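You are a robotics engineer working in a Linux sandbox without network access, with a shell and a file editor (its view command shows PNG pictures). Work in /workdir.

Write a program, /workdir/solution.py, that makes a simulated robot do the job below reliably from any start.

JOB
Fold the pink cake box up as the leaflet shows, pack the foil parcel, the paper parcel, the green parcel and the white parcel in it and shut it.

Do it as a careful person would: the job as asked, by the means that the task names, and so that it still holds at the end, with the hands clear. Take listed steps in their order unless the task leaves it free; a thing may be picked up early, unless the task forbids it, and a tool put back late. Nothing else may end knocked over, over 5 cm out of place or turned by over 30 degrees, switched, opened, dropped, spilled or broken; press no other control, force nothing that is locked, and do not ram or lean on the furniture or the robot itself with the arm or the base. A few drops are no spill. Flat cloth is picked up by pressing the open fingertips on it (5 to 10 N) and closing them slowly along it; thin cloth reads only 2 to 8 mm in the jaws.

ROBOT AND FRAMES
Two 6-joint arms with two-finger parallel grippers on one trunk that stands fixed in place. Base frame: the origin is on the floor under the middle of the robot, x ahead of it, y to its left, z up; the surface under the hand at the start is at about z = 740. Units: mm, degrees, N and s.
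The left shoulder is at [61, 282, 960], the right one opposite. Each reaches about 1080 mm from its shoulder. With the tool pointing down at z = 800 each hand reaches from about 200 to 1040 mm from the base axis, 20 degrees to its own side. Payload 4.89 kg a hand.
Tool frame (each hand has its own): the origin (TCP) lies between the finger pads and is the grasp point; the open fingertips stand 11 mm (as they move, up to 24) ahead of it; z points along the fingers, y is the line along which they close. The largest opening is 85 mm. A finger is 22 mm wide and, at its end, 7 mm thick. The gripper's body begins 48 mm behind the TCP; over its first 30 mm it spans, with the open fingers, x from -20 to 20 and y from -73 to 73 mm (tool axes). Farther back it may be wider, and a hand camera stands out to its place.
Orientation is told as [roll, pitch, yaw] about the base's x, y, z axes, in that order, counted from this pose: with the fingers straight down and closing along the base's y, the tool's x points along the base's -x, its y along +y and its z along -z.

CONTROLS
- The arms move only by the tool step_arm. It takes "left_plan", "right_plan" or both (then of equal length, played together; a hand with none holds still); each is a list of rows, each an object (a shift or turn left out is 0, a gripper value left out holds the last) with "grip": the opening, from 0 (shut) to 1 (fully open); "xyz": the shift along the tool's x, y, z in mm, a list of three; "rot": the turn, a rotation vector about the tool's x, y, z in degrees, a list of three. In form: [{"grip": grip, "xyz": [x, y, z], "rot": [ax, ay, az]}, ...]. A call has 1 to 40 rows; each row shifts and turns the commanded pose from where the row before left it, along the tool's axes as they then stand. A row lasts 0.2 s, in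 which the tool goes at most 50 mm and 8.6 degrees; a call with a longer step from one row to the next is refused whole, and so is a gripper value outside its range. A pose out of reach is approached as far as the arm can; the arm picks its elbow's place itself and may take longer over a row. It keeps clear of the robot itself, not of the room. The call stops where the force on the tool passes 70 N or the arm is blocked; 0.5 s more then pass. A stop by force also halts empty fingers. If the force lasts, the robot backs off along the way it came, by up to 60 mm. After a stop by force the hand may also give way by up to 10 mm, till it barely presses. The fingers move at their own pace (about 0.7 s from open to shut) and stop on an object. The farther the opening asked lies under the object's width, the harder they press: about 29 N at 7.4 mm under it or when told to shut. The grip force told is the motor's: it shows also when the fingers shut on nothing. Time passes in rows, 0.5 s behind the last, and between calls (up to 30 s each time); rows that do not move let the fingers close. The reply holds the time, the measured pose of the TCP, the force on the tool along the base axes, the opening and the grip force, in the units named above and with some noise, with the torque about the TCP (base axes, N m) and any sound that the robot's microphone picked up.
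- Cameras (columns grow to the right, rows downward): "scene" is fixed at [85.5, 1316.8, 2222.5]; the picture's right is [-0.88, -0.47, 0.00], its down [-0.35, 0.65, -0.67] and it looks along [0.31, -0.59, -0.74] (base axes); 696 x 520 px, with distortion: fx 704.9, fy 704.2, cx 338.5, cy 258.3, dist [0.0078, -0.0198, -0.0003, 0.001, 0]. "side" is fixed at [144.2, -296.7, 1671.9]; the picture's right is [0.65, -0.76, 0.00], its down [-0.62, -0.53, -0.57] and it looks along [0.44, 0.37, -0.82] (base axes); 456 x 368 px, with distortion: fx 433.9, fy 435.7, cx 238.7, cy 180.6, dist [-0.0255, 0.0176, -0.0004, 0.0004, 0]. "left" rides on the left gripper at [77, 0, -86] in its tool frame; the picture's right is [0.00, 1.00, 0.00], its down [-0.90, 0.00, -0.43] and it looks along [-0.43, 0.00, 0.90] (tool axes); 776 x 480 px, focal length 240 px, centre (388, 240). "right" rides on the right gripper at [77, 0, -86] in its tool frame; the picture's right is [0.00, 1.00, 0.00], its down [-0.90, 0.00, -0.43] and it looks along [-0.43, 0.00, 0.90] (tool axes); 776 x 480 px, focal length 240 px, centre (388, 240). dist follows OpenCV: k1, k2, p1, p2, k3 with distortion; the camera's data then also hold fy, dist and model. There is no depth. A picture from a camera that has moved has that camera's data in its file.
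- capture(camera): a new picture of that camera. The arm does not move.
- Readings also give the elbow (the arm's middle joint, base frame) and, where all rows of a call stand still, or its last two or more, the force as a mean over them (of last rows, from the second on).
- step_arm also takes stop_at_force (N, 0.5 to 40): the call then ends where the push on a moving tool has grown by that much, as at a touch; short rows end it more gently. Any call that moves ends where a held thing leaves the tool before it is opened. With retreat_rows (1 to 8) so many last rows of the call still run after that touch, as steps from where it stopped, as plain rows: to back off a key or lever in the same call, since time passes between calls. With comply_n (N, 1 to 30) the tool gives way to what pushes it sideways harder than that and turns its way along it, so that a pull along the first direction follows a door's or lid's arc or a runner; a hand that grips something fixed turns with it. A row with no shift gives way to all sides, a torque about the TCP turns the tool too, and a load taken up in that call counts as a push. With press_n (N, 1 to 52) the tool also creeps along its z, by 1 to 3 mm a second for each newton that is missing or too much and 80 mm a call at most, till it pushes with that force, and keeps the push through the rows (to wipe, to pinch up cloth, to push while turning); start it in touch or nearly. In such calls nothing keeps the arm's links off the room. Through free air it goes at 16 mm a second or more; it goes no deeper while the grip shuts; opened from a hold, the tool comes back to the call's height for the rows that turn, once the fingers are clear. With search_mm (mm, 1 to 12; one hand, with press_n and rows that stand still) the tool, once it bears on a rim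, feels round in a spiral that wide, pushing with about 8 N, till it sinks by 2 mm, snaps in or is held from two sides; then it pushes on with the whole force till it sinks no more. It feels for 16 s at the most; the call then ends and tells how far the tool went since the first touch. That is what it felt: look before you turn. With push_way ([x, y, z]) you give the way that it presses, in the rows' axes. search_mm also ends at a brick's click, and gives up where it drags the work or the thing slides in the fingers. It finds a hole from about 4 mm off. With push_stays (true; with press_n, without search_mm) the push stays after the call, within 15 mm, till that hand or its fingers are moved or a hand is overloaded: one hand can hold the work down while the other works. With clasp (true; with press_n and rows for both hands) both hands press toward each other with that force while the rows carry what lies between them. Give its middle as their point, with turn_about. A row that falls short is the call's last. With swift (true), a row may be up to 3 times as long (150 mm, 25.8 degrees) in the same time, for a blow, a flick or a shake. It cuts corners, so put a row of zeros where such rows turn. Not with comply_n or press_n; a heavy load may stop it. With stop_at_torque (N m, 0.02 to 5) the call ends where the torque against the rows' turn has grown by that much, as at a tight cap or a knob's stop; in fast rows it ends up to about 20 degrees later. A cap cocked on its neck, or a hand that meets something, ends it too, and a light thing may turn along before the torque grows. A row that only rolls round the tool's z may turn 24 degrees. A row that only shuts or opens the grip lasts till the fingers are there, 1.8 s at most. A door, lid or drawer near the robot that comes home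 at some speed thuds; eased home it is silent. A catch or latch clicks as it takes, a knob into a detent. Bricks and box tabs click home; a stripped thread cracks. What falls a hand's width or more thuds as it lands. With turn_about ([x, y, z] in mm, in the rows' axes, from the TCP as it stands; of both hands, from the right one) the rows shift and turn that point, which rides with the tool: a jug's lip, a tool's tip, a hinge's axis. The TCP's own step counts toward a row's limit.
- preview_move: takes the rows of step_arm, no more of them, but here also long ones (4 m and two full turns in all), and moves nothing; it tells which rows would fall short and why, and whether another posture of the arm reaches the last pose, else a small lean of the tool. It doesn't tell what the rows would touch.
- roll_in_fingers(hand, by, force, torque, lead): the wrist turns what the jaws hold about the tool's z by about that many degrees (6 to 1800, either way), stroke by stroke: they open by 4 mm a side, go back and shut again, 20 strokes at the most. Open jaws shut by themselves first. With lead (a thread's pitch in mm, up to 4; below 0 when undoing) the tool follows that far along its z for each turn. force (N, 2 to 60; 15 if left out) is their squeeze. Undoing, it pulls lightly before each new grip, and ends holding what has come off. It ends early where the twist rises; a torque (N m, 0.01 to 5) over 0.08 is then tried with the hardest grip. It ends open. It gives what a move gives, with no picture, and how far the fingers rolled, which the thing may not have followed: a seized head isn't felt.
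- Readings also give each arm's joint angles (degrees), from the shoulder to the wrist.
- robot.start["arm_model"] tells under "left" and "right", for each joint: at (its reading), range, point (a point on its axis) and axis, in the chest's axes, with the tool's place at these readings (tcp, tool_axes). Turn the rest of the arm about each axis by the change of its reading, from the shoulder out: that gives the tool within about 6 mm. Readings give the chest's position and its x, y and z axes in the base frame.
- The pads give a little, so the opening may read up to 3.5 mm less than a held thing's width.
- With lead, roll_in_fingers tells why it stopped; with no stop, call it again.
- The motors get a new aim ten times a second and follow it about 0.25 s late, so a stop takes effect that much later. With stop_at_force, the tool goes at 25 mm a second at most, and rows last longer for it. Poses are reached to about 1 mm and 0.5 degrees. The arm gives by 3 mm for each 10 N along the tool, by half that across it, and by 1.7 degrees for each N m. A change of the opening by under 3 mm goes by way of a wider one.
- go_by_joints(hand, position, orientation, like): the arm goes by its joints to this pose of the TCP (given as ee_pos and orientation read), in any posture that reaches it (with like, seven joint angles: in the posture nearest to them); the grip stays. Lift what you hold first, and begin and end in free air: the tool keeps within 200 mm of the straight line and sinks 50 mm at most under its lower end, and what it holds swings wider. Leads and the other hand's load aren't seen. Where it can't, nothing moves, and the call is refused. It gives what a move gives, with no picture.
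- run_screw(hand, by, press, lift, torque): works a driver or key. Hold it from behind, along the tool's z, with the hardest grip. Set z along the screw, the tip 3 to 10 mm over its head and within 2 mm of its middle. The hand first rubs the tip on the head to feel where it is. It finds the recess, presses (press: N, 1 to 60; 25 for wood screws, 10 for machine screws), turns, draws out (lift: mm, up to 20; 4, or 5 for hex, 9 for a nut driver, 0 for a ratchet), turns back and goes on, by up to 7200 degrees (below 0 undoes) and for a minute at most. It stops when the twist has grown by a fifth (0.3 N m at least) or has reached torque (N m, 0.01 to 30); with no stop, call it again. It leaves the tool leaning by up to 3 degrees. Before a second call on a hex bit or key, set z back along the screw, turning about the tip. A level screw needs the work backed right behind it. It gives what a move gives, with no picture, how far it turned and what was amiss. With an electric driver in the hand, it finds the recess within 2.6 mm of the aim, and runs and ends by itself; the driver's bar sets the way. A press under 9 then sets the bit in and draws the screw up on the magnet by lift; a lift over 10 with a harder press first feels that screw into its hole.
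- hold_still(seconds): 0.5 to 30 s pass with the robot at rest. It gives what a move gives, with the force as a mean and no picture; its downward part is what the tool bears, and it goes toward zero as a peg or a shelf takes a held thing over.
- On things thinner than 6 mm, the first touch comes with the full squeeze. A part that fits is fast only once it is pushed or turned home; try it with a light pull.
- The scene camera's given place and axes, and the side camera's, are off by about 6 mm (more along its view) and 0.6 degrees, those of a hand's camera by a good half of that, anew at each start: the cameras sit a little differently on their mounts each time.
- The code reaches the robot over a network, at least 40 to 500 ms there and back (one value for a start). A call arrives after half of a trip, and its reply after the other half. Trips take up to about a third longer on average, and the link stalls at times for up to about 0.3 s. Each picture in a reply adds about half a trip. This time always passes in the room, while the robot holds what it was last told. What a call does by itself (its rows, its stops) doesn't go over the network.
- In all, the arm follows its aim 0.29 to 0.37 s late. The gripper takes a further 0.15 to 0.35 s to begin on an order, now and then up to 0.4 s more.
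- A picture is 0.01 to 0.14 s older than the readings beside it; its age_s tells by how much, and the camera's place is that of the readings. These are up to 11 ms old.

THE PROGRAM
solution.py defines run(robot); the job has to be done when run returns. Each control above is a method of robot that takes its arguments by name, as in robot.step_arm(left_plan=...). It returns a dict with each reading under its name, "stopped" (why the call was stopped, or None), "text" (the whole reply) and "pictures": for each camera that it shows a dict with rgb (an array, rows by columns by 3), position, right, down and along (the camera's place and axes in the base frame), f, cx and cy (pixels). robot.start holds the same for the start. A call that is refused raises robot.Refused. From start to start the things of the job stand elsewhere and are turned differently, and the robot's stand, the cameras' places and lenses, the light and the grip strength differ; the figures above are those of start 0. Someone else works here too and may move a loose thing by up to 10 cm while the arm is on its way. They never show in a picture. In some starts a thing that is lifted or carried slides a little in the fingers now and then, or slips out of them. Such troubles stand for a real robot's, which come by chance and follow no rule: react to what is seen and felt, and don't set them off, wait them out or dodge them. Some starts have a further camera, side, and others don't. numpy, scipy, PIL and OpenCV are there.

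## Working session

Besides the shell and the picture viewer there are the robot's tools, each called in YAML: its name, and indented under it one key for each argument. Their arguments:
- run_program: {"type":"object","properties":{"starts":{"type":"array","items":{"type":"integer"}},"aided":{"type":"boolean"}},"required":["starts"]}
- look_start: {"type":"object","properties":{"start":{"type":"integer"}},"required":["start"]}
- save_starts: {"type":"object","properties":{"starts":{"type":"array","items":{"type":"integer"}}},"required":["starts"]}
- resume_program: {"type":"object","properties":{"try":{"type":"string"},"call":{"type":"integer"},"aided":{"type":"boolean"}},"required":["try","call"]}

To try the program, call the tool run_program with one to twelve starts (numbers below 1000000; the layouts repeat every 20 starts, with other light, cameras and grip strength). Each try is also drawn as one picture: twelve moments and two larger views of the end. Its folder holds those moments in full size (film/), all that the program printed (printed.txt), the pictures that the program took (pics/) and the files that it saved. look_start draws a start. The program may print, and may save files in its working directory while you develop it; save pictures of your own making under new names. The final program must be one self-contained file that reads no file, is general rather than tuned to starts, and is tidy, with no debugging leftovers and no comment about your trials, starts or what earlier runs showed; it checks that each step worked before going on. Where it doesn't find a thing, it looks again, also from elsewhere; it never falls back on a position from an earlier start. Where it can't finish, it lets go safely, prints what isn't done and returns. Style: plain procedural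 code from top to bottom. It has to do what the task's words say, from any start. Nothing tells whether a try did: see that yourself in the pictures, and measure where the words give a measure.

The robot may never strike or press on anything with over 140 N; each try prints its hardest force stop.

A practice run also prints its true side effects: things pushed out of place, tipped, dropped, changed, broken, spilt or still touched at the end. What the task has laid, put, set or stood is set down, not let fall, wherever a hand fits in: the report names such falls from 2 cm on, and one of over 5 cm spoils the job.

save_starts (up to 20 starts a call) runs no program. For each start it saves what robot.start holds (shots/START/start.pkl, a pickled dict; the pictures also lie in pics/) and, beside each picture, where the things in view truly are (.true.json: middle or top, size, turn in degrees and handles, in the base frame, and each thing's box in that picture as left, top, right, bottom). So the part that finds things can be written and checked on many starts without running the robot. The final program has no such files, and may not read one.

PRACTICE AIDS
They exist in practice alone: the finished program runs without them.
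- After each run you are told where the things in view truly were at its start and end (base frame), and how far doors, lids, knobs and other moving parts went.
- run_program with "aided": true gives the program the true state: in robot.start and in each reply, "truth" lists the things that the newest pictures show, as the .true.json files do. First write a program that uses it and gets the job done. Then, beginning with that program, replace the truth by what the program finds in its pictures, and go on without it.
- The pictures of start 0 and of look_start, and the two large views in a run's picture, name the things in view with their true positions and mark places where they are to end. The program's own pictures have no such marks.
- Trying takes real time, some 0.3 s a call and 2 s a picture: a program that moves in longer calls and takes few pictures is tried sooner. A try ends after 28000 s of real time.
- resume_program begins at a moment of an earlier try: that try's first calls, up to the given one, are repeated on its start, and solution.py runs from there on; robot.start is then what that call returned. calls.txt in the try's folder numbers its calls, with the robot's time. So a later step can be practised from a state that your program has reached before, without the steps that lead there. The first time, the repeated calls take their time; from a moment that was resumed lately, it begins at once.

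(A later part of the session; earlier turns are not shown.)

run_program:
  starts: [66,61,25,67,70,71]
  aided: true

```text
start 66: the program ran to its end; ended at 463 s after 218 calls; force stops 0; side effects: none; picture: runs/059_start66/film.png
truly, at the start (base frame, mm): pink cake box middle [550.0, 264.0, 741.0], turned -74.0 degrees; foil parcel middle [712.0, -103.0, 754.0], turned 132.0 degrees; pink cake box inside top [554.0, 265.0, 742.0], turned -74.0 degrees; paper parcel middle [668.0, -146.0, 754.0], turned 131.0 degrees; green parcel middle [623.0, -189.0, 754.0], turned 130.0 degrees; white parcel middle [578.0, -232.0, 754.0], turned 129.0 degrees; blue dish cloth middle [740.0, -497.0, 759.0], its own corners [[835.0, -558.0, 743.0], [788.0, -466.0, 742.0], [703.0, -406.0, 741.0], [699.0, -608.0, 742.0]], 26% lying open; serving tray middle [645.0, -167.0, 745.0], turned 131.0 degrees; pink cake box back wall middle [645.0, 292.0, 741.0], turned to -0.0 degrees (shut 90.0, open 0.0); pink cake box left outer wall middle [512.0, 397.0, 741.0], turned to 0.0 degrees (shut 90.0, open 0.0); pink cake box left back ear middle [606.0, 419.0, 741.0], turned to 0.0 degrees (shut 90.0, open 0.0); red tea towel middle [508.0, -502.0, 758.0], its own corners [[500.0, -603.0, 741.0], [449.0, -489.0, 743.0], [468.0, -403.0, 745.0], [614.0, -494.0, 741.0]], 21% lying open; pink cake box front wall middle [457.0, 237.0, 741.0], turned to 0.0 degrees (shut 90.0, open 0.0); pink cake box left wall top middle [502.0, 430.0, 741.0], turned to 0.0 degrees (shut 90.0, open 0.0); pink cake box lid middle [737.0, 319.0, 741.0], turned to 0.0 degrees (shut 90.0, open 0.0); pink cake box left front ear middle [420.0, 365.0, 741.0], turned to -0.0 degrees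 (shut 90.0, open 0.0)
truly, at the end (base frame, mm): pink cake box middle [550.0, 264.0, 741.0], turned -74.0 degrees; foil parcel middle [712.0, -102.0, 754.0], turned 132.0 degrees; pink cake box inside top [554.0, 265.0, 742.0], turned -74.0 degrees; paper parcel middle [669.0, -146.0, 762.0], turned 131.0 degrees; green parcel middle [626.0, -190.0, 754.0], turned 131.0 degrees; white parcel middle [578.0, -231.0, 754.0], turned 129.0 degrees; serving tray middle [644.0, -166.0, 745.0], turned 131.0 degrees; pink cake box right inner wall middle [608.0, 66.0, 741.0], turned to 0.0 degrees (shut 90.0, open 0.0); pink cake box right wall top middle [599.0, 99.0, 741.0], turned to 0.0 degrees (shut 90.0, open 0.0); pink cake box right outer wall middle [589.0, 132.0, 741.0], turned to 0.0 degrees (shut 90.0, open 0.0); blue dish cloth middle [740.0, -497.0, 759.0], its own corners [[835.0, -558.0, 743.0], [788.0, -466.0, 742.0], [703.0, -406.0, 741.0], [699.0, -608.0, 742.0]], 26% lying open; pink cake box right front ear middle [495.0, 109.0, 741.0], turned to -0.0 degrees (shut 90.0, open 0.0); red tea towel middle [508.0, -502.0, 758.0], its own corners [[500.0, -603.0, 741.0], [449.0, -489.0, 743.0], [468.0, -403.0, 745.0], [614.0, -494.0, 741.0]], 21% lying open; pink cake box right back ear middle [680.0, 164.0, 741.0], turned to 0.0 degrees (shut 90.0, open 0.0); pink cake box left inner wall middle [492.0, 462.0, 741.0], turned to 0.0 degrees (shut 90.0, open 0.0); pink cake box left wall top middle [502.0, 430.0, 741.0], turned to 0.0 degrees (shut 90.0, open 0.0)
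truly, parts that move: pink cake box back wall turns from 90 (shut) to 0 (open) degrees: -0 at the start, -0 to -0 on the way, -0 at the end; pink cake box left outer wall turns from 90 (shut) to 0 (open) degrees: 0 at the start, 0 to 0 on the way, 0 at the end; pink cake box left back ear turns from 90 (shut) to 0 (open) degrees: 0 at the start, 0 to 0 on the way, 0 at the end; pink cake box front wall turns from 90 (shut) to 0 (open) degrees: 0 at the start, 0 to 0 on the way, 0 at the end; pink cake box left wall top turns from 90 (shut) to 0 (open) degrees: 0 at the start, 0 to 0 on the way, 0 at the end; pink cake box lid turns from 90 (shut) to 0 (open) degrees: 0 at the start, 0 to 0 on the way, 0 at the end; pink cake box left front ear turns from 90 (shut) to 0 (open) degrees: -0 at the start, -0 to -0 on the way, -0 at the end; pink cake box left inner wall turns from 90 (shut) to 0 (open) degrees: 0 at the start, 0 to 0 on the way, 0 at the end

start 61: the program ran to its end; ended at 215 s after 84 calls; force stops 0; side effects: paper parcel was let fall 3 cm into its place; picture: runs/059_start61/film.png
truly, at the start (base frame, mm): pink cake box middle [466.0, 247.0, 741.0], turned -35.0 degrees; foil parcel middle [748.0, -115.0, 754.0], turned 95.0 degrees; pink cake box inside top [468.0, 251.0, 742.0], turned -35.0 degrees; paper parcel middle [687.0, -122.0, 754.0], turned 94.0 degrees; green parcel middle [625.0, -129.0, 754.0], turned 93.0 degrees; white parcel middle [564.0, -136.0, 754.0], turned 92.0 degrees; pink cake box right lid wing middle [680.0, 337.0, 741.0], turned to 0.0 degrees (shut 90.0, open 0.0); pink cake box right back ear middle [631.0, 249.0, 741.0], turned to 0.0 degrees (shut 90.0, open 0.0); pink cake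 box lid middle [579.0, 406.0, 741.0], turned to 0.0 degrees (shut 90.0, open 0.0); pink cake box back wall middle [523.0, 327.0, 741.0], turned to -0.0 degrees (shut 90.0, open 0.0); pink cake box right outer wall middle [579.0, 167.0, 741.0], turned to 0.0 degrees (shut 90.0, open 0.0); serving tray middle [656.0, -125.0, 745.0], turned 94.0 degrees; pink cake box tuck flap middle [634.0, 482.0, 741.0], turned to -0.0 degrees (shut 90.0, open 0.0); pink cake box right wall top middle [606.0, 147.0, 741.0], turned to 0.0 degrees (shut 90.0, open 0.0); pink cake box right inner wall middle [634.0, 128.0, 741.0], turned to 0.0 degrees (shut 90.0, open 0.0); pink cake box left lid wing middle [481.0, 479.0, 741.0], turned to 0.0 degrees (shut 90.0, open 0.0)
truly, at the end (base frame, mm): pink cake box middle [466.0, 247.0, 741.0], turned -35.0 degrees; foil parcel middle [748.0, -115.0, 754.0], turned 95.0 degrees; pink cake box inside top [468.0, 251.0, 742.0], turned -35.0 degrees; paper parcel middle [658.0, -125.0, 768.0], turned -47.0 degrees; green parcel middle [622.0, -131.0, 754.0], turned 93.0 degrees; white parcel middle [563.0, -137.0, 754.0], turned 92.0 degrees; serving tray middle [656.0, -125.0, 745.0], turned 94.0 degrees; pink cake box right inner wall middle [634.0, 128.0, 741.0], turned to 0.0 degrees (shut 90.0, open 0.0); pink cake box right front ear middle [518.0, 91.0, 741.0], turned to -0.0 degrees (shut 90.0, open 0.0); pink cake box right wall top middle [606.0, 147.0, 741.0], turned to 0.0 degrees (shut 90.0, open 0.0); pink cake box right outer wall middle [579.0, 167.0, 741.0], turned to 0.0 degrees (shut 90.0, open 0.0); pink cake box left lid wing middle [481.0, 479.0, 741.0], turned to 0.0 degrees (shut 90.0, open 0.0); pink cake box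 right back ear middle [631.0, 249.0, 741.0], turned to 0.0 degrees (shut 90.0, open 0.0); blue dish cloth middle [640.0, -498.0, 759.0], its own corners [[735.0, -559.0, 743.0], [688.0, -467.0, 742.0], [603.0, -407.0, 741.0], [598.0, -608.0, 742.0]], 26% lying open; pink cake box front wall middle [409.0, 168.0, 741.0], turned to 0.0 degrees (shut 90.0, open 0.0); pink cake box left back ear middle [414.0, 403.0, 741.0], turned to 0.0 degrees (shut 90.0, open 0.0)
truly, parts that move: pink cake box right lid wing turns from 90 (shut) to 0 (open) degrees: 0 at the start, 0 to 0 on the way, 0 at the end; pink cake box right back ear turns from 90 (shut) to 0 (open) degrees: 0 at the start, 0 to 0 on the way, 0 at the end; pink cake box lid turns from 90 (shut) to 0 (open) degrees: 0 at the start, 0 to 0 on the way, 0 at the end; pink cake box back wall turns from 90 (shut) to 0 (open) degrees: -0 at the start, -0 to -0 on the way, -0 at the end; pink cake box right outer wall turns from 90 (shut) to 0 (open) degrees: 0 at the start, 0 to 0 on the way, 0 at the end; pink cake box tuck flap turns from 90 (shut) to 0 (open) degrees: -0 at the start, -0 to -0 on the way, -0 at the end; pink cake box right wall top turns from 90 (shut) to 0 (open) degrees: 0 at the start, 0 to 0 on the way, 0 at the end; pink cake box right inner wall turns from 90 (shut) to 0 (open) degrees: 0 at the start, 0 to 0 on the way, 0 at the end

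start 25: the program ran to its end; ended at 440 s after 180 calls; force stops 0; side effects: paper parcel was let fall 4 cm into its place; picture: runs/059_start25/film.png
truly, at the start (base frame, mm): pink cake box middle [451.0, 199.0, 741.0], turned -91.0 degrees; foil parcel middle [745.0, -232.0, 754.0], turned 65.0 degrees; pink cake box inside top [455.0, 199.0, 742.0], turned -91.0 degrees; paper parcel middle [688.0, -208.0, 754.0], turned 64.0 degrees; green parcel middle [632.0, -183.0, 754.0], turned 63.0 degrees; white parcel middle [575.0, -159.0, 754.0], turned 62.0 degrees; serving tray middle [660.0, -195.0, 745.0], turned 64.0 degrees; pink cake box lid middle [646.0, 196.0, 741.0], turned to 0.0 degrees (shut 90.0, open 0.0); pink cake box back wall middle [550.0, 197.0, 741.0], turned to -0.0 degrees (shut 90.0, open 0.0); pink cake box left lid wing middle [651.0, 318.0, 741.0], turned to 0.0 degrees (shut 90.0, open 0.0); pink cake box tuck flap middle [740.0, 194.0, 741.0], turned to -0.0 degrees (shut 90.0, open 0.0); pink cake box right lid wing middle [646.0, 74.0, 741.0], turned to 0.0 degrees (shut 90.0, open 0.0); pink cake box left back ear middle [550.0, 331.0, 741.0], turned to 0.0 degrees (shut 90.0, open 0.0); pink cake box right back ear middle [546.0, 64.0, 741.0], turned to 0.0 degrees (shut 90.0, open 0.0); blue dish cloth middle [640.0, -498.0, 759.0], its own corners [[735.0, -559.0, 743.0], [688.0, -467.0, 742.0], [603.0, -407.0, 741.0], [598.0, -608.0, 742.0]], 26% lying open; pink cake box left outer wall middle [454.0, 337.0, 741.0], turned to 0.0 degrees (shut 90.0, open 0.0)
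truly, at the end (base frame, mm): pink cake box middle [451.0, 199.0, 741.0], turned -91.0 degrees; foil parcel middle [747.0, -229.0, 754.0], turned 65.0 degrees; pink cake box inside top [455.0, 199.0, 742.0], turned -91.0 degrees; paper parcel middle [688.0, -206.0, 754.0], turned 64.0 degrees; green parcel middle [632.0, -182.0, 754.0], turned 63.0 degrees; white parcel middle [576.0, -156.0, 754.0], turned 62.0 degrees; serving tray middle [662.0, -192.0, 745.0], turned 64.0 degrees; pink cake box right inner wall middle [448.0, -7.0, 741.0], turned to 0.0 degrees (shut 90.0, open 0.0); pink cake box right lid wing middle [646.0, 74.0, 741.0], turned to 0.0 degrees (shut 90.0, open 0.0); pink cake box right back ear middle [546.0, 64.0, 741.0], turned to 0.0 degrees (shut 90.0, open 0.0); pink cake box right wall top middle [448.0, 27.0, 741.0], turned to 0.0 degrees (shut 90.0, open 0.0); pink cake box right outer wall middle [449.0, 61.0, 741.0], turned to 0.0 degrees (shut 90.0, open 0.0); blue dish cloth middle [640.0, -498.0, 759.0], its own corners [[735.0, -559.0, 743.0], [688.0, -467.0, 742.0], [603.0, -407.0, 741.0], [598.0, -608.0, 742.0]], 26% lying open; pink cake box right front ear middle [353.0, 68.0, 741.0], turned to -0.0 degrees (shut 90.0, open 0.0); pink cake box lid middle [646.0, 196.0, 741.0], turned to 0.0 degrees (shut 90.0, open 0.0); red tea towel middle [408.0, -502.0, 758.0], its own corners [[400.0, -603.0, 741.0], [349.0, -490.0, 743.0], [368.0, -403.0, 745.0], [514.0, -494.0, 741.0]], 21% lying open
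truly, parts that move: pink cake box lid turns from 90 (shut) to 0 (open) degrees: 0 at the start, 0 to 0 on the way, 0 at the end; pink cake box back wall turns from 90 (shut) to 0 (open) degrees: -0 at the start, -0 to -0 on the way, -0 at the end; pink cake box left lid wing turns from 90 (shut) to 0 (open) degrees: 0 at the start, 0 to 0 on the way, 0 at the end; pink cake box tuck flap turns from 90 (shut) to 0 (open) degrees: -0 at the start, -0 to -0 on the way, -0 at the end; pink cake box right lid wing turns from 90 (shut) to 0 (open) degrees: 0 at the start, 0 to 0 on the way, 0 at the end; pink cake box left back ear turns from 90 (shut) to 0 (open) degrees: 0 at the start, 0 to 0 on the way, 0 at the end; pink cake box right back ear turns from 90 (shut) to 0 (open) degrees: 0 at the start, 0 to 0 on the way, 0 at the end; pink cake box left outer wall turns from 90 (shut) to 0 (open) degrees: 0 at the start, 0 to 0 on the way, 0 at the end

start 67: the program ran to its end; ended at 464 s after 231 calls; force stops 0; side effects: cb paper was dropped, not set down; paper parcel was let fall 6 cm into its place; picture: runs/059_start67/film.png
truly, at the start (base frame, mm): pink cake box middle [567.0, 245.0, 741.0], turned 8.0 degrees; foil parcel middle [554.0, -30.0, 754.0], turned 179.0 degrees; pink cake box inside top [566.0, 249.0, 742.0], turned 8.0 degrees; paper parcel middle [555.0, -92.0, 754.0], turned 178.0 degrees; green parcel middle [556.0, -154.0, 754.0], turned 177.0 degrees; white parcel middle [558.0, -216.0, 754.0], turned 176.0 degrees; serving tray middle [555.0, -123.0, 745.0], turned 178.0 degrees; blue dish cloth middle [640.0, -398.0, 759.0], its own corners [[735.0, -459.0, 743.0], [688.0, -367.0, 742.0], [603.0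, -307.0, 741.0], [598.0, -508.0, 742.0]], 26% lying open; pink cake box left outer wall middle [430.0, 225.0, 741.0], turned to 0.0 degrees (shut 90.0, open 0.0); pink cake box left back ear middle [421.0, 321.0, 741.0], turned to 0.0 degrees (shut 90.0, open 0.0); pink cake box back wall middle [552.0, 342.0, 741.0], turned to -0.0 degrees (shut 90.0, open 0.0); pink cake box left wall top middle [396.0, 220.0, 741.0], turned to 0.0 degrees (shut 90.0, open 0.0); pink cake box left front ear middle [449.0, 130.0, 741.0], turned to -0.0 degrees (shut 90.0, open 0.0); pink cake box front wall middle [581.0, 149.0, 741.0], turned to 0.0 degrees (shut 90.0, open 0.0); pink cake box left inner wall middle [363.0, 215.0, 741.0], turned to 0.0 degrees (shut 90.0, open 0.0); pink cake box left lid wing middle [417.0, 423.0, 741.0], turned to 0.0 degrees (shut 90.0, open 0.0)
truly, at the end (base frame, mm): pink cake box middle [567.0, 245.0, 741.0], turned 8.0 degrees; foil parcel middle [592.0, -30.0, 754.0], turned 179.0 degrees; pink cake box inside top [566.0, 249.0, 742.0], turned 8.0 degrees; paper parcel middle [590.0, -123.0, 762.0], turned -180.0 degrees; green parcel middle [518.0, -148.0, 754.0], turned 169.0 degrees; white parcel middle [557.0, -216.0, 754.0], turned 176.0 degrees; serving tray middle [554.0, -123.0, 745.0], turned 178.0 degrees; blue dish cloth middle [640.0, -398.0, 759.0], its own corners [[735.0, -459.0, 743.0], [688.0, -367.0, 742.0], [603.0, -307.0, 741.0], [598.0, -508.0, 742.0]], 26% lying open; red tea towel middle [408.0, -402.0, 758.0], its own corners [[400.0, -503.0, 741.0], [349.0, -390.0, 743.0], [368.0, -303.0, 745.0], [514.0, -394.0, 741.0]], 21% lying open; pink cake box front wall middle [581.0, 149.0, 741.0], turned to 0.0 degrees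 (shut 90.0, open 0.0); pink cake box left front ear middle [449.0, 130.0, 741.0], turned to -0.0 degrees (shut 90.0, open 0.0); pink cake box tuck flap middle [525.0, 531.0, 741.0], turned to -0.0 degrees (shut 90.0, open 0.0); pink cake box right front ear middle [712.0, 169.0, 741.0], turned to -0.0 degrees (shut 90.0, open 0.0); pink cake box left lid wing middle [417.0, 423.0, 741.0], turned to 0.0 degrees (shut 90.0, open 0.0); pink cake box lid middle [538.0, 438.0, 741.0], turned to 0.0 degrees (shut 90.0, open 0.0); cake box leaflet middle [795.0, 615.0, 873.0], turned -74.0 degrees
truly, parts that move: pink cake box left outer wall turns from 90 (shut) to 0 (open) degrees: 0 at the start, 0 to 0 on the way, 0 at the end; pink cake box left back ear turns from 90 (shut) to 0 (open) degrees: 0 at the start, 0 to 0 on the way, 0 at the end; pink cake box back wall turns from 90 (shut) to 0 (open) degrees: -0 at the start, -0 to -0 on the way, -0 at the end; pink cake box left wall top turns from 90 (shut) to 0 (open) degrees: 0 at the start, 0 to 0 on the way, 0 at the end; pink cake box left front ear turns from 90 (shut) to 0 (open) degrees: -0 at the start, -0 to -0 on the way, -0 at the end; pink cake box front wall turns from 90 (shut) to 0 (open) degrees: 0 at the start, 0 to 0 on the way, 0 at the end; pink cake box left inner wall turns from 90 (shut) to 0 (open) degrees: 0 at the start, 0 to 0 on the way, 0 at the end; pink cake box left lid wing turns from 90 (shut) to 0 (open) degrees: 0 at the start, 0 to 0 on the way, 0 at the end

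start 70: the program ran to its end; ended at 428 s after 215 calls; force stops 0; side effects: none; picture: runs/059_start70/film.png
truly, at the start (base frame, mm): pink cake box middle [551.0, 244.0, 741.0], turned 35.0 degrees; foil parcel middle [584.0, -204.0, 754.0], turned -6.0 degrees; pink cake box inside top [549.0, 247.0, 742.0], turned 35.0 degrees; paper parcel middle [589.0, -142.0, 754.0], turned -7.0 degrees; green parcel middle [593.0, -80.0, 754.0], turned -8.0 degrees; white parcel middle [598.0, -19.0, 754.0], turned -9.0 degrees; serving tray middle [591.0, -111.0, 745.0], turned -7.0 degrees; pink cake box back wall middle [495.0, 324.0, 741.0], turned to -0.0 degrees (shut 90.0, open 0.0); pink cake box left back ear middle [387.0, 247.0, 741.0], turned to 0.0 degrees (shut 90.0, open 0.0); blue dish cloth middle [640.0, -397.0, 759.0], its own corners [[735.0, -458.0, 743.0], [688.0, -366.0, 742.0], [603.0, -306.0, 741.0], [598.0, -508.0, 742.0]], 26% lying open; pink cake box lid middle [440.0, 404.0, 741.0], turned to 0.0 degrees (shut 90.0, open 0.0); pink cake box left outer wall middle [438.0, 165.0, 741.0], turned to 0.0 degrees (shut 90.0, open 0.0); pink cake box left lid wing middle [338.0, 336.0, 741.0], turned to 0.0 degrees (shut 90.0, open 0.0); pink cake box left wall top middle [409.0, 145.0, 741.0], turned to 0.0 degrees (shut 90.0, open 0.0); pink cake box right back ear middle [605.0, 399.0, 741.0], turned to 0.0 degrees (shut 90.0, open 0.0); pink cake box front wall middle [607.0, 163.0, 741.0], turned to 0.0 degrees (shut 90.0, open 0.0)
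truly, at the end (base frame, mm): pink cake box middle [551.0, 244.0, 741.0], turned 35.0 degrees; foil parcel middle [581.0, -204.0, 754.0], turned -6.0 degrees; pink cake box inside top [549.0, 247.0, 742.0], turned 35.0 degrees; paper parcel middle [588.0, -141.0, 762.0], turned -7.0 degrees; green parcel middle [594.0, -80.0, 754.0], turned -8.0 degrees; white parcel middle [596.0, -18.0, 754.0], turned -9.0 degrees; serving tray middle [589.0, -111.0, 745.0], turned -7.0 degrees; pink cake box left front ear middle [497.0, 88.0, 741.0], turned to -0.0 degrees (shut 90.0, open 0.0); pink cake box front wall middle [607.0, 163.0, 741.0], turned to 0.0 degrees (shut 90.0, open 0.0); pink cake box left outer wall middle [438.0, 165.0, 741.0], turned to 0.0 degrees (shut 90.0, open 0.0); pink cake box left wall top middle [409.0, 145.0, 741.0], turned to 0.0 degrees (shut 90.0, open 0.0); pink cake box left inner wall middle [382.0, 126.0, 741.0], turned to 0.0 degrees (shut 90.0, open 0.0); blue dish cloth middle [640.0, -397.0, 759.0], its own corners [[735.0, -458.0, 743.0], [688.0, -366.0, 742.0], [603.0, -306.0, 741.0], [598.0, -508.0, 742.0]], 26% lying open; pink cake box right front ear middle [715.0, 240.0, 741.0], turned to -0.0 degrees (shut 90.0, open 0.0); red tea towel middle [408.0, -402.0, 758.0], its own corners [[400.0, -503.0, 741.0], [349.0, -389.0, 743.0], [368.0, -303.0, 745.0], [514.0, -394.0, 741.0]], 21% lying open; pink cake box tuck flap middle [386.0, 481.0, 741.0], turned to -0.0 degrees (shut 90.0, open 0.0)
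truly, parts that move: pink cake box back wall turns from 90 (shut) to 0 (open) degrees: -0 at the start, -0 to -0 on the way, -0 at the end; pink cake box left back ear turns from 90 (shut) to 0 (open) degrees: 0 at the start, 0 to 0 on the way, 0 at the end; pink cake box lid turns from 90 (shut) to 0 (open) degrees: 0 at the start, 0 to 0 on the way, 0 at the end; pink cake box left outer wall turns from 90 (shut) to 0 (open) degrees: 0 at the start, 0 to 0 on the way, 0 at the end; pink cake box left lid wing turns from 90 (shut) to 0 (open) degrees: 0 at the start, 0 to 0 on the way, 0 at the end; pink cake box left wall top turns from 90 (shut) to 0 (open) degrees: 0 at the start, 0 to 0 on the way, 0 at the end; pink cake box right back ear turns from 90 (shut) to 0 (open) degrees: 0 at the start, 0 to 0 on the way, 0 at the end; pink cake box front wall turns from 90 (shut) to 0 (open) degrees: 0 at the start, 0 to 0 on the way, 0 at the end

start 71: the program ran to its end; ended at 411 s after 211 calls; force stops 0; side effects: paper parcel was let fall 4 cm into its place; picture: runs/059_start71/film.png
truly, at the start (base frame, mm): pink cake box middle [482.0, 299.0, 741.0], turned -103.0 degrees; foil parcel middle [565.0, -64.0, 754.0], turned 171.0 degrees; pink cake box inside top [486.0, 298.0, 742.0], turned -103.0 degrees; paper parcel middle [557.0, -126.0, 754.0], turned 170.0 degrees; green parcel middle [549.0, -187.0, 754.0], turned 169.0 degrees; white parcel middle [541.0, -249.0, 754.0], turned 168.0 degrees; pink cake box right back ear middle [547.0, 148.0, 741.0], turned to 0.0 degrees (shut 90.0, open 0.0); pink cake box right outer wall middle [452.0, 164.0, 741.0], turned to 0.0 degrees (shut 90.0, open 0.0); pink cake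 box back wall middle [578.0, 277.0, 741.0], turned to -0.0 degrees (shut 90.0, open 0.0); pink cake box right wall top middle [444.0, 130.0, 741.0], turned to 0.0 degrees (shut 90.0, open 0.0); pink cake box right inner wall middle [437.0, 97.0, 741.0], turned to 0.0 degrees (shut 90.0, open 0.0); pink cake box right lid wing middle [648.0, 137.0, 741.0], turned to 0.0 degrees (shut 90.0, open 0.0); pink cake box lid middle [672.0, 256.0, 741.0], turned to 0.0 degrees (shut 90.0, open 0.0); pink cake box right front ear middle [359.0, 190.0, 741.0], turned to -0.0 degrees (shut 90.0, open 0.0); pink cake box front wall middle [386.0, 320.0, 741.0], turned to 0.0 degrees (shut 90.0, open 0.0); pink cake box left back ear middle [605.0, 408.0, 741.0], turned to 0.0 degrees (shut 90.0, open 0.0)
truly, at the end (base frame, mm): pink cake box middle [482.0, 299.0, 741.0], turned -103.0 degrees; foil parcel middle [563.0, -64.0, 754.0], turned 171.0 degrees; pink cake box inside top [486.0, 298.0, 742.0], turned -103.0 degrees; paper parcel middle [556.0, -126.0, 754.0], turned 170.0 degrees; green parcel middle [552.0, -186.0, 754.0], turned 169.0 degrees; white parcel middle [541.0, -249.0, 754.0], turned 168.0 degrees; serving tray middle [551.0, -156.0, 745.0], turned 170.0 degrees; red tea towel middle [458.0, -452.0, 758.0], its own corners [[450.0, -553.0, 741.0], [399.0, -440.0, 743.0], [418.0, -353.0, 745.0], [564.0, -444.0, 741.0]], 21% lying open; blue dish cloth middle [690.0, -448.0, 759.0], its own corners [[785.0, -509.0, 743.0], [738.0, -417.0, 742.0], [653.0, -357.0, 741.0], [648.0, -558.0, 742.0]], 26% lying open; pink cake box right inner wall middle [437.0, 97.0, 741.0], turned to 0.0 degrees (shut 90.0, open 0.0); pink cake box right wall top middle [444.0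, 130.0, 741.0], turned to 0.0 degrees (shut 90.0, open 0.0); pink cake box right back ear middle [547.0, 148.0, 741.0], turned to 0.0 degrees (shut 90.0, open 0.0); pink cake box right lid wing middle [648.0, 137.0, 741.0], turned to 0.0 degrees (shut 90.0, open 0.0); pink cake box right outer wall middle [452.0, 164.0, 741.0], turned to 0.0 degrees (shut 90.0, open 0.0); pink cake box left inner wall middle [527.0, 500.0, 741.0], turned to 0.0 degrees (shut 90.0, open 0.0); pink cake box left wall top middle [519.0, 467.0, 741.0], turned to 0.0 degrees (shut 90.0, open 0.0)
truly, parts that move: pink cake box right back ear turns from 90 (shut) to 0 (open) degrees: 0 at the start, 0 to 0 on the way, 0 at the end; pink cake box right outer wall turns from 90 (shut) to 0 (open) degrees: 0 at the start, 0 to 0 on the way, 0 at the end; pink cake box back wall turns from 90 (shut) to 0 (open) degrees: -0 at the start, -0 to -0 on the way, -0 at the end; pink cake box right wall top turns from 90 (shut) to 0 (open) degrees: 0 at the start, 0 to 0 on the way, 0 at the end; pink cake box right inner wall turns from 90 (shut) to 0 (open) degrees: 0 at the start, 0 to 0 on the way, 0 at the end; pink cake box right lid wing turns from 90 (shut) to 0 (open) degrees: 0 at the start, 0 to 0 on the way, 0 at the end; pink cake box lid turns from 90 (shut) to 0 (open) degrees: 0 at the start, 0 to 0 on the way, 0 at the end; pink cake box right front ear turns from 90 (shut) to 0 (open) degrees: -0 at the start, -0 to -0 on the way, -0 at the end
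```

```bash
cd /workdir && for s in 66 61 25 67 70 71; do echo "--- $s"; grep -E "^CASE|^TAKEN|^FAILED|^back|^left|^reset|TOUCH|SLIP" runs/059_start$s/log.txt | sed 's/tray.*//; s/ f\[[^]]*\][-0-9]*\/[0-9]*//; s/ w\[[^]]*\][-0-9]*\/[0-9]*//' | cut -c1-110; done; cut -c1-150 runs/059_start61/log.txt | tail -32
```

```text
--- 66
CASE 45 5 35 dropped p[14 22 14]4/0 g[-3 63 14]-1/0 
38 r[ -24 -422   25] F[0 0 1] w51.1 TOUCH 
49 r[  -7 -454   14] F[0 1 0] TOUCH p[ -37 -404   14]-61
TAKEN
64 r[   1 -427    8] F[0 0 0] w36.2 TOUCH p[   0 -426   15]-65
back p[ 0  0 14]-0/0 g[-35  62  14]1/0 
77 r[ -55 -455    9] F[0 0 2] w34.1 TOUCH g[ -55 -455   14]-65
reset p[ 0  0 14]-0/0 g[-3 62 14]-0/0 
CASE 42 0 0 dropped p[-1 19 22]1/90 g[-3 62 14]-0/0 
99 r[ -16 -436   19] F[ 0 -1  1] w36.8 TOUCH 
110 r[ -25 -414   13] F[ 0 -1  0] TOUCH p[  -2 -467   22]-64
TAKEN
127 r[   1 -426    8] F[-1  0  1] w20.7 TOUCH p[   1 -427   22]-65
back p[-1 -1 22]-0/90 g[33 62 14]-1/0 
140 r[ -55 -455    9] F[1 1 1] w34.1 TOUCH g[ -55 -457   14]-65
reset p[-1 -1 22]-0/90 g[-5 62 14]-0/0 
CASE 33 0 0 dropped p[-1 33 22]-0/90 g[-5 62 14]-0/0 
164 r[ -27 -442   25] F[-1 -1  2] w37.0 TOUCH 
TAKEN
202 r[   0 -427    7] F[0 0 0] w20.6 TOUCH p[   0 -427   22]-65
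back p[-1  0 22]-0/90 g[-37  62  14]-0/0 
215 r[ -54 -455    8] F[1 0 0] w34.2 TOUCH g[ -54 -457   14]-65
reset p[-1  0 22]-0/90 g[-6 62 14]-0/0 
--- 61
CASE 45 5 35 dropped p[ 2 35 31]32/25 g[-3 62 14]-1/0 
38 r[-197 -369   25] F[-1 -1  2] w50.9 TOUCH 
56 r[-197 -372   25] F[0 1 0] w51.3 TOUCH 
FAILED the fingers did not get round the parcel
left p[-1 29 28]39/19 g[-4 65 14]-1/0 
--- 25
CASE 45 5 35 dropped p[ 3 45 34]35/0 g[-2 61 14]-1/0 
TAKEN
42 r[ 243 -402   11] F[0 0 0] w36.3 TOUCH p[ 244 -402   15]65
back p[ 1  0 14]0/0 g[-3 62 14]-1/0 
55 r[ 187 -380    8] F[0 1 0] w34.1 TOUCH g[ 187 -380   14]64
reset p[ 1  0 14]0/0 g[-4 61 14]-1/0 
CASE 28 0 20 dropped p[ 9 14 14]-4/0 g[-4 61 14]-1/0 
77 r[ 234 -390   25] F[0 2 1] w51.2 TOUCH 
88 r[ 219 -416   14] F[0 0 0] TOUCH p[ 249 -363   14]61
92 r[ 196 -359   14] F[ 0  0 -1] TOUCH g[ 172 -410   14]65
TAKEN
103 r[ 243 -403    9] F[0 0 0] w36.0 TOUCH p[ 243 -403   14]65
back p[ 1  0 14]0/0 g[-37  61  14]0/0 
116 r[ 186 -379    7] F[ 0 -1  1] w33.8 TOUCH g[ 187 -378   14]64
reset p[ 1  0 14]0/0 g[-2 62 14]-1/0 
CASE 38 0 15 dropped p[ 6 24 23]3/37 g[-2 62 14]-1/0 
149 r[ 212 -409   14] F[0 0 1] TOUCH p[ 236 -356   14]64
TAKEN
164 r[ 244 -401    9] F[ 0 -1  0] w35.9 TOUCH p[ 244 -401   15]65
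back p[ 2  0 14]0/0 g[-34  62  14]0/0 
177 r[ 188 -379    8] F[0 0 0] w34.0 TOUCH g[ 188 -378   14]64
reset p[ 2  0 14]0/0 g[-1 61 14]-1/0 
--- 67
CASE 45 5 35 dropped p[ -7 -20  14]2/0 g[  2 -62  14]-1/0 
38 r[-349   70   26] F[-1  0  0] w51.4 TOUCH 
47 r[-319   74   21] F[-1  0  2] w51.5 TOUCH 
58 r[-324   36   14] F[0 0 0] TOUCH p[-316   95   14]83
62 r[-267   73   15] F[0 0 0] TOUCH f[-275   16   14]82
TAKEN
73 r[-332   60    9] F[ 0 -1  1] w36.1 TOUCH p[-332   61   15]80
back p[-2 -1 14]-0/0 g[  1 -62  14]-0/0 
86 r[-394   66    8] F[0 0 1] w34.2 TOUCH g[-394   68   14]80
reset p[-2 -1 14]-0/0 g[  2 -63  14]-0/0 
CASE 42 0 0 dropped p[  3 -21  22]-0/90 g[  2 -63  14]-0/0 
108 r[-353   60   25] F[0 0 2] w37.2 TOUCH 
123 r[-389   88   15] F[0 0 0] TOUCH g[-400   35   14]79
TAKEN
136 r[-332   59    7] F[ 0 -1  1] w20.9 TOUCH p[-331   60   22]81
back p[-1  0 22]1/90 g[ 36 -63  14]-1/0 
149 r[-393   66    9] F[ 0 -1  1] w34.2 TOUCH g[-393   69   14]79
reset p[-1  0 22]1/90 g[  1 -62  14]-1/0 
CASE 33 0 0 dropped p[  2 -32  22]2/90 g[  1 -62  14]-1/0 
171 r[-363   61   25] F[-1  0  1] w36.3 TOUCH 
182 r[-359   95   14] F[-1  0  0] TOUCH g[-401   50   14]73 p[-366   36   22]83
185 r[-401    3   24] F[0 1 1] TOUCH 
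192 r[-366   35   25] F[-1  0  1] w37.0 TOUCH 
203 r[-359   87   13] F[0 0 0] TOUCH p[-367   28   22]83
214 r[-367   28   25] F[1 0 1] w37.1 TOUCH 
224 r[-357   91   18] F[0 0 1] TOUCH 
228 r[-398   50   14] F[0 0 0] TOUCH g[-381  105   14]71
FAILED the fingers did not get round the parcel
left p[ 35 -30  22]2/90 g[-36 -57  14]-9/0 
--- 70
CASE 45 5 35 dropped p[  5 -33  30]28/26 g[  3 -62  14]-1/0 
TAKEN
88 r[-337  189    8] F[ 0 -1  0] w36.0 TOUCH p[-338  189   15]48
back p[-1  0 14]0/0 g[-33 -61  14]-1/0 
101 r[-290  149    8] F[0 0 0] w33.8 TOUCH g[-288  151   14]48
reset p[-1  0 14]0/0 g[  4 -62  14]0/0 
CASE 36 15 0 dropped p[ 15 -14  22]-1/90 g[  4 -62  14]0/0 
125 r[-315  190   19] F[1 1 2] w36.7 TOUCH 
138 r[-338  164   15] F[0 1 1] TOUCH p[-299  208   22]48
TAKEN
155 r[-337  189    7] F[1 0 2] w20.8 TOUCH p[-336  189   22]48
back p[ 0  0 22]0/90 g[-31 -61  14]-1/0 
168 r[-289  149    8] F[ 0 -1  0] w33.9 TOUCH g[-288  151   14]47
reset p[ 0  0 22]0/90 g[  4 -62  14]-1/0 
183 r[-320  151   69] F[0 0 0] w16.0 SLIP p[-332  185   22]51
CASE 40 -20 10 dropped p[ 0 -7 22]3/90 g[  4 -62  14]-1/0 
TAKEN
199 r[-337  189    6] F[0 1 0] w20.7 TOUCH p[-336  189   22]48
back p[ 1 -1 22]0/90 g[  4 -62  14]-1/0 
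212 r[-289  149    8] F[0 0 0] w34.0 TOUCH g[-290  149   14]47
reset p[ 1 -1 22]0/90 g[  2 -62  14]-1/0 
--- 71
CASE 45 5 35 dropped p[17 22 14]3/0 g[-2 62 14]-1/0 
38 r[ 153 -419   25] F[0 1 1] w50.9 TOUCH 
49 r[ 189 -416   15] F[-1  0  0] TOUCH p[ 131 -421   14]5
53 r[ 151 -459   14] F[ 0 -1  1] TOUCH g[ 205 -459   14]-0
TAKEN
64 r[ 168 -397    9] F[0 0 1] w36.0 TOUCH p[ 166 -397   15]3
back p[ 1  0 14]0/0 g[-36  64  14]-2/0 
77 r[ 173 -458    9] F[0 0 1] w34.1 TOUCH g[ 170 -458   14]1
reset p[ 1  0 14]0/0 g[-1 61 14]-2/0 
CASE 28 0 20 dropped p[ 9 13 14]-4/0 g[-1 61 14]-2/0 
99 r[ 160 -411   25] F[ 0 -1  1] w51.6 TOUCH 
110 r[ 187 -410   15] F[-1  0 -1] TOUCH p[ 129 -410   14]-1
114 r[ 148 -460   13] F[ 0 -1  0] TOUCH g[ 205 -458   14]2
TAKEN
125 r[ 166 -397    9] F[ 1  1 -1] w36.0 TOUCH p[ 163 -397   14]2
back p[ 4  0 14]-1/0 g[-36  63  14]-1/0 
138 r[ 174 -458    8] F[1 0 0] w33.8 TOUCH g[ 171 -458   14]2
reset p[ 4  0 14]-1/0 g[-2 61 14]-1/0 
CASE 38 0 15 dropped p[ 5 24 23]3/38 g[-2 61 14]-1/0 
169 r[ 163 -414   26] F[0 0 1] w37.1 TOUCH p[ 162 -417   14]4
180 r[ 186 -414   13] F[1 0 0] TOUCH p[ 129 -418   14]4
184 r[ 150 -458   14] F[-1  0  0] TOUCH g[ 206 -458   14]2
TAKEN
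195 r[ 167 -397    8] F[1 0 0] w36.2 TOUCH p[ 165 -398   15]3
back p[ 2  1 14]0/0 g[-37  63  14]-1/0 
208 r[ 173 -457    8] F[0 0 0] w34.0 TOUCH g[ 174 -457   14]2
reset p[ 2  1 14]0/0 g[-5 60 14]-1/0 
53 r[-193 -371  121] F[0 0 0] 
54    parcels white:[ 1.8 -0.2]-0 c0.91 paper:[-0.3 -5.5]7 c0.66 white:[186.8  22.8]4 c0.62
55 r[-197 -371   47] F[-1  0  0] w50.8 
56 r[-197 -372   25] F[0 1 0] w51.3 TOUCH 
57 r[-196 -372   28] F[ 0 -1  2] w38.9 p[-197 -369   30]79
58 r[-197 -372   29] F[0 0 0] w50.8 
59 r[-197 -371  121] F[0 0 0] w50.8 
61    parcels white:[1.8 0.4]0 c1.00 foil:[8.9 1.8]-0 c0.98 paper:[5.7 1.6]-3 c0.93 unknown:at[ 625.5 -162.9   95. ] c0.55
62 r[-189 -373  120] F[0 0 0] 
63    parcels white:[3.4 0.8]1 c0.84 paper:[-4.1  7.5]1 c0.69 TOP white:[186.3  22.4]5 c0.62
64 r[-191 -362   68] F[0 0 0] w50.9 
65 r[-191 -361   31] F[0 0 0] w50.9 
66 r[-191 -361   30] F[1 0 2] w39.3 p[-192 -371   29]79
67 r[-190 -362   31] F[-1  0  0] w51.6 
68 r[-191 -361  121] F[ 0 -1  0] w51.6 
70    parcels white:[1.9 0.2]0 c1.00 paper:[4.4 1.4]-2 c0.94 white:[186.9  22.3]9 c0.79 unknown:at[ 622.4 -131.3   94.2] c0.73
71 r[-188 -373  120] F[-1  0  0] 
72    parcels white:[2.7 1.9]-2 c0.80 paper:[-4.7  7.2]2 c0.72 TOP white:[186.5  23.4]4 c0.67
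73    parcels white:[3.6 1.7]0 c0.79 paper:[-4.7  6.5]1 c0.72 TOP white:[186.5  23.3]4 c0.66
75    parcels white:[2.1 0.1]0 c1.00 foil:[8.9 1.6]0 c0.98 paper:[4.8 1.6]-2 c0.94 unknown:at[ 622.8 -131.5   94.2] c0.73
76 r[-188 -374  121] F[0 0 0] 
77    parcels white:[2.7 2.9]-2 c0.78 paper:[-4.6  6.6]1 c0.72 TOP white:[186.8  23.7]4 c0.70
78 r[-189 -364   68] F[1 0 0] w51.6 
79 r[-190 -363   31] F[ 0 -1 -1] w51.6 
80 r[-190 -363   29] F[1 0 0] w38.6 
81 r[-190 -363   31] F[0 1 0] w51.8 
82 r[-190 -363  120] F[0 1 1] w51.8 
FAILED the fingers did not get round the parcel
83 r[-190 -363  200] F[0 0 0] w51.8 
left f[  3 -62  14]1/0 p[-1 29 28]39/19 g[-4 65 14]-1/0 w[ -6 125  14]-2/0 tray [656.0, -125.0, 745.0]
STOPPED
end t186 BW=-0 FLAP=-0 FW=0 LBE=0 LOW=0 LWT=0 LW=0 LID=0 RBE=0 RFE=-0 RIW=0 ROW=0 RWT=0 RW=0
```

```bash
cd /workdir && ./mk final && cp -r src dev/src_060 && python3 -c "import ast;ast.parse(open('solution.py').read())" && python3 -m pyflakes solution.py 2>/dev/null; wc -l solution.py
```

```text
1391 solution.py
```

run_program:
  starts: [154,155,153,149,140,141,142,143,144,145,146,147]

```text
start 154: the program ran to its end; ended at 1451 s after 471 calls; force stops 0; side effects: none; picture: runs/060_start154/film.png
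truly, at the start (base frame, mm): pink cake box middle [470.0, 261.0, 741.0], turned -108.0 degrees; foil parcel middle [626.0, -141.0, 754.0], turned 112.0 degrees; pink cake box inside top [474.0, 260.0, 742.0], turned -108.0 degrees; paper parcel middle [570.0, -166.0, 754.0], turned 111.0 degrees; green parcel middle [513.0, -191.0, 754.0], turned 110.0 degrees; white parcel middle [456.0, -216.0, 754.0], turned 109.0 degrees; serving tray middle [541.0, -178.0, 745.0], turned 111.0 degrees; pink cake box back wall middle [563.0, 231.0, 741.0], turned to -0.0 degrees (shut 90.0, open 0.0); pink cake box front wall middle [377.0, 292.0, 741.0], turned to 0.0 degrees (shut 90.0, open 0.0); pink cake box left outer wall middle [513.0, 392.0, 741.0], turned to 0.0 degrees (shut 90.0, open 0.0); pink cake box right outer wall middle [427.0, 130.0, 741.0], turned to 0.0 degrees (shut 90.0, open 0.0); pink cake box left back ear middle [603.0, 358.0, 741.0], turned to 0.0 degrees (shut 90.0, open 0.0); pink cake box right back ear middle [520.0, 105.0, 741.0], turned to 0.0 degrees (shut 90.0, open 0.0); pink cake box lid middle [655.0, 201.0, 741.0], turned to 0.0 degrees (shut 90.0, open 0.0); pink cake box left wall top middle [524.0, 425.0, 741.0], turned to 0.0 degrees (shut 90.0, open 0.0); pink cake box right wall top middle [416.0, 97.0, 741.0], turned to 0.0 degrees (shut 90.0, open 0.0)
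truly, at the end (base frame, mm): pink cake box middle [456.0, 150.0, 741.0], turned -78.0 degrees; foil parcel middle [444.0, 220.0, 752.0], turned 12.0 degrees; pink cake box inside top [460.0, 151.0, 742.0], turned -78.0 degrees; paper parcel middle [475.0, 83.0, 752.0], turned 10.0 degrees; green parcel middle [454.0, 186.0, 752.0], turned 12.0 degrees; white parcel middle [467.0, 134.0, 752.0], turned 12.0 degrees; serving tray middle [541.0, -178.0, 745.0], turned 111.0 degrees; pink cake box right wall top middle [477.0, 49.0, 805.0], turned to 83.0 degrees (shut 90.0, open 0.0); cake box leaflet middle [723.0, 651.0, 873.0], turned -78.0 degrees; pink cake box right front ear middle [438.0, 41.0, 774.0], turned to 89.6 degrees (shut 90.0, open 0.0); pink cake box right lid wing middle [474.0, 54.0, 778.0], turned to 89.1 degrees (shut 90.0, open 0.0); pink cake box right outer wall middle [477.0, 47.0, 773.0], turned to 89.6 degrees (shut 90.0, open 0.0); pink cake box right inner wall middle [476.0, 52.0, 774.0], turned to 96.3 degrees (shut 90.0, open 0.0); pink cake box right back ear middle [512.0, 56.0, 771.0], turned to 89.6 degrees (shut 90.0, open 0.0); red tea towel middle [358.0, -452.0, 758.0], its own corners [[350.0, -553.0, 741.0], [299.0, -440.0, 743.0], [318.0, -353.0, 745.0], [464.0, -444.0, 741.0]], 21% lying open; pink cake box lid middle [456.0, 150.0, 803.0], turned to 90.6 degrees (shut 90.0, open 0.0)
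truly, parts that move: pink cake box back wall turns from 90 (shut) to 0 (open) degrees: -0 at the start, -0.1 to 156.3 on the way, 91.2 at the end; pink cake box front wall turns from 90 (shut) to 0 (open) degrees: 0 at the start, 0 to 149.3 on the way, 84.7 at the end; pink cake box left outer wall turns from 90 (shut) to 0 (open) degrees: 0 at the start, -0.1 to 90.4 on the way, 89.6 at the end; pink cake box right outer wall turns from 90 (shut) to 0 (open) degrees: 0 at the start, -0.5 to 90.4 on the way, 89.6 at the end; pink cake box left back ear turns from 90 (shut) to 0 (open) degrees: 0 at the start, -29.1 to 139.4 on the way, 89.6 at the end; pink cake box right back ear turns from 90 (shut) to 0 (open) degrees: 0 at the start, -53.6 to 140.3 on the way, 89.6 at the end; pink cake box lid turns from 90 (shut) to 0 (open) degrees: 0 at the start, -55.5 to 90.6 on the way, 90.6 at the end; pink cake box left wall top turns from 90 (shut) to 0 (open) degrees: 0 at the start, -0.6 to 88.3 on the way, 83.8 at the end
The box is folded, packed and shut.

start 155: the program ran to its end; ended at 1521 s after 489 calls; force stops 0; side effects: none; picture: runs/060_start155/film.png
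truly, at the start (base frame, mm): pink cake box middle [450.0, 220.0, 741.0], turned -111.0 degrees; foil parcel middle [384.0, -255.0, 754.0], turned -13.0 degrees; pink cake box inside top [453.0, 219.0, 742.0], turned -111.0 degrees; paper parcel middle [396.0, -195.0, 754.0], turned -14.0 degrees; green parcel middle [407.0, -134.0, 754.0], turned -15.0 degrees; white parcel middle [419.0, -73.0, 754.0], turned -16.0 degrees; pink cake box left back ear middle [587.0, 310.0, 741.0], turned to 0.0 degrees (shut 90.0, open 0.0); pink cake box back wall middle [541.0, 185.0, 741.0], turned to -0.0 degrees (shut 90.0, open 0.0); pink cake box left lid wing middle [677.0, 264.0, 741.0], turned to 0.0 degrees (shut 90.0, open 0.0); pink cake box left outer wall middle [499.0, 349.0, 741.0], turned to 0.0 degrees (shut 90.0, open 0.0); pink cake box lid middle [632.0, 151.0, 741.0], turned to 0.0 degrees (shut 90.0, open 0.0); pink cake box left wall top middle [511.0, 381.0, 741.0], turned to 0.0 degrees (shut 90.0, open 0.0); pink cake box left inner wall middle [523.0, 413.0, 741.0], turned to 0.0 degrees (shut 90.0, open 0.0); blue dish cloth middle [590.0, -448.0, 759.0], its own corners [[685.0, -509.0, 743.0], [638.0, -417.0, 742.0], [553.0, -357.0, 741.0], [548.0, -558.0, 742.0]], 26% lying open; pink cake box left front ear middle [407.0, 379.0, 741.0], turned to -0.0 degrees (shut 90.0, open 0.0); pink cake box tuck flap middle [719.0, 117.0, 741.0], turned to -0.0 degrees (shut 90.0, open 0.0)
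truly, at the end (base frame, mm): pink cake box middle [454.0, 153.0, 741.0], turned -79.0 degrees; foil parcel middle [443.0, 226.0, 752.0], turned 13.0 degrees; pink cake box inside top [457.0, 154.0, 742.0], turned -79.0 degrees; paper parcel middle [472.0, 83.0, 752.0], turned 10.0 degrees; green parcel middle [450.0, 191.0, 752.0], turned 13.0 degrees; white parcel middle [460.0, 137.0, 752.0], turned 11.0 degrees; serving tray middle [402.0, -164.0, 745.0], turned -14.0 degrees; pink cake box right wall top middle [473.0, 51.0, 805.0], turned to 83.8 degrees (shut 90.0, open 0.0); pink cake box right front ear middle [434.0, 44.0, 774.0], turned to 89.6 degrees (shut 90.0, open 0.0); pink cake box right lid wing middle [470.0, 57.0, 778.0], turned to 89.1 degrees (shut 90.0, open 0.0); pink cake box right outer wall middle [473.0, 49.0, 773.0], turned to 89.6 degrees (shut 90.0, open 0.0); cake box leaflet middle [736.0, 627.0, 873.0], turned -82.0 degrees; pink cake box right inner wall middle [472.0, 54.0, 774.0], turned to 95.5 degrees (shut 90.0, open 0.0); pink cake box right back ear middle [508.0, 58.0, 771.0], turned to 89.6 degrees (shut 90.0, open 0.0); pink cake box lid middle [453.0, 153.0, 803.0], turned to 90.6 degrees (shut 90.0, open 0.0); red tea towel middle [358.0, -452.0, 758.0], its own corners [[350.0, -553.0, 741.0], [299.0, -440.0, 743.0], [318.0, -353.0, 745.0], [464.0, -444.0, 741.0]], 21% lying open
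truly, parts that move: pink cake box left back ear turns from 90 (shut) to 0 (open) degrees: 0 at the start, -24 to 138.8 on the way, 89.6 at the end; pink cake box back wall turns from 90 (shut) to 0 (open) degrees: -0 at the start, -0.1 to 154.2 on the way, 91.2 at the end; pink cake box left lid wing turns from 90 (shut) to 0 (open) degrees: 0 at the start, 0 to 150.7 on the way, 89.8 at the end; pink cake box left outer wall turns from 90 (shut) to 0 (open) degrees: 0 at the start, -0.1 to 90.4 on the way, 89.6 at the end; pink cake box lid turns from 90 (shut) to 0 (open) degrees: 0 at the start, -51.5 to 90.6 on the way, 90.6 at the end; pink cake box left wall top turns from 90 (shut) to 0 (open) degrees: 0 at the start, -0.6 to 88.2 on the way, 83.8 at the end; pink cake box left inner wall turns from 90 (shut) to 0 (open) degrees: 0 at the start, 0 to 132 on the way, 95.2 at the end; pink cake box left front ear turns from 90 (shut) to 0 (open) degrees: -0 at the start, -19.1 to 142.1 on the way, 89.6 at the end
The box is folded, packed and shut.

start 153: the program ran to its end; ended at 1537 s after 491 calls; force stops 0; side effects: none; picture: runs/060_start153/film.png
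truly, at the start (base frame, mm): pink cake box middle [422.0, 107.0, 741.0], turned -124.0 degrees; foil parcel middle [492.0, -184.0, 756.0], turned -96.0 degrees; pink cake box inside top [426.0, 105.0, 742.0], turned -124.0 degrees; paper parcel middle [554.0, -188.0, 756.0], turned -97.0 degrees; green parcel middle [616.0, -193.0, 755.0], turned -98.0 degrees; white parcel middle [678.0, -197.0, 755.0], turned -99.0 degrees; serving tray middle [585.0, -191.0, 747.0], turned -97.0 degrees; pink cake box left back ear middle [577.0, 163.0, 741.0], turned to -0.0 degrees (shut 90.0, open 0.0); pink cake box left lid wing middle [654.0, 97.0, 741.0], turned to -0.0 degrees (shut 90.0, open 0.0); pink cake box right lid wing middle [516.0, -104.0, 741.0], turned to -0.1 degrees (shut 90.0, open 0.0); pink cake box left wall top middle [519.0, 250.0, 741.0], turned to 0.0 degrees (shut 90.0, open 0.0); pink cake box left outer wall middle [500.0, 221.0, 741.0], turned to -0.0 degrees (shut 90.0, open 0.0); pink cake box left inner wall middle [538.0, 278.0, 741.0], turned to 0.0 degrees (shut 90.0, open 0.0); pink cake box lid middle [583.0, -2.0, 741.0], turned to -0.1 degrees (shut 90.0, open 0.0); pink cake box back wall middle [503.0, 52.0, 741.0], turned to 0.0 degrees (shut 90.0, open 0.0); blue dish cloth middle [590.0, -547.0, 759.0], its own corners [[685.0, -608.0, 743.0], [638.0, -516.0, 742.0], [553.0, -456.0, 741.0], [549.0, -658.0, 742.0]], 26% lying open
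truly, at the end (base frame, mm): pink cake box middle [457.0, 146.0, 741.0], turned -79.0 degrees; foil parcel middle [448.0, 215.0, 752.0], turned -168.0 degrees; pink cake box inside top [461.0, 147.0, 742.0], turned -79.0 degrees; paper parcel middle [474.0, 76.0, 752.0], turned -171.0 degrees; green parcel middle [453.0, 181.0, 752.0], turned -168.0 degrees; white parcel middle [467.0, 129.0, 752.0], turned -169.0 degrees; pink cake box right wall top middle [477.0, 44.0, 805.0], turned to 85.8 degrees (shut 90.0, open 0.0); serving tray middle [585.0, -191.0, 745.0], turned -97.0 degrees; pink cake box right front ear middle [438.0, 37.0, 774.0], turned to 89.6 degrees (shut 90.0, open 0.0); pink cake box right lid wing middle [474.0, 50.0, 778.0], turned to 89.1 degrees (shut 90.0, open 0.0); pink cake box right outer wall middle [477.0, 42.0, 773.0], turned to 89.6 degrees (shut 90.0, open 0.0); pink cake box right inner wall middle [476.0, 47.0, 774.0], turned to 93.6 degrees (shut 90.0, open 0.0); pink cake box right back ear middle [512.0, 51.0, 771.0], turned to 89.6 degrees (shut 90.0, open 0.0); pink cake box lid middle [457.0, 146.0, 803.0], turned to 90.6 degrees (shut 90.0, open 0.0)
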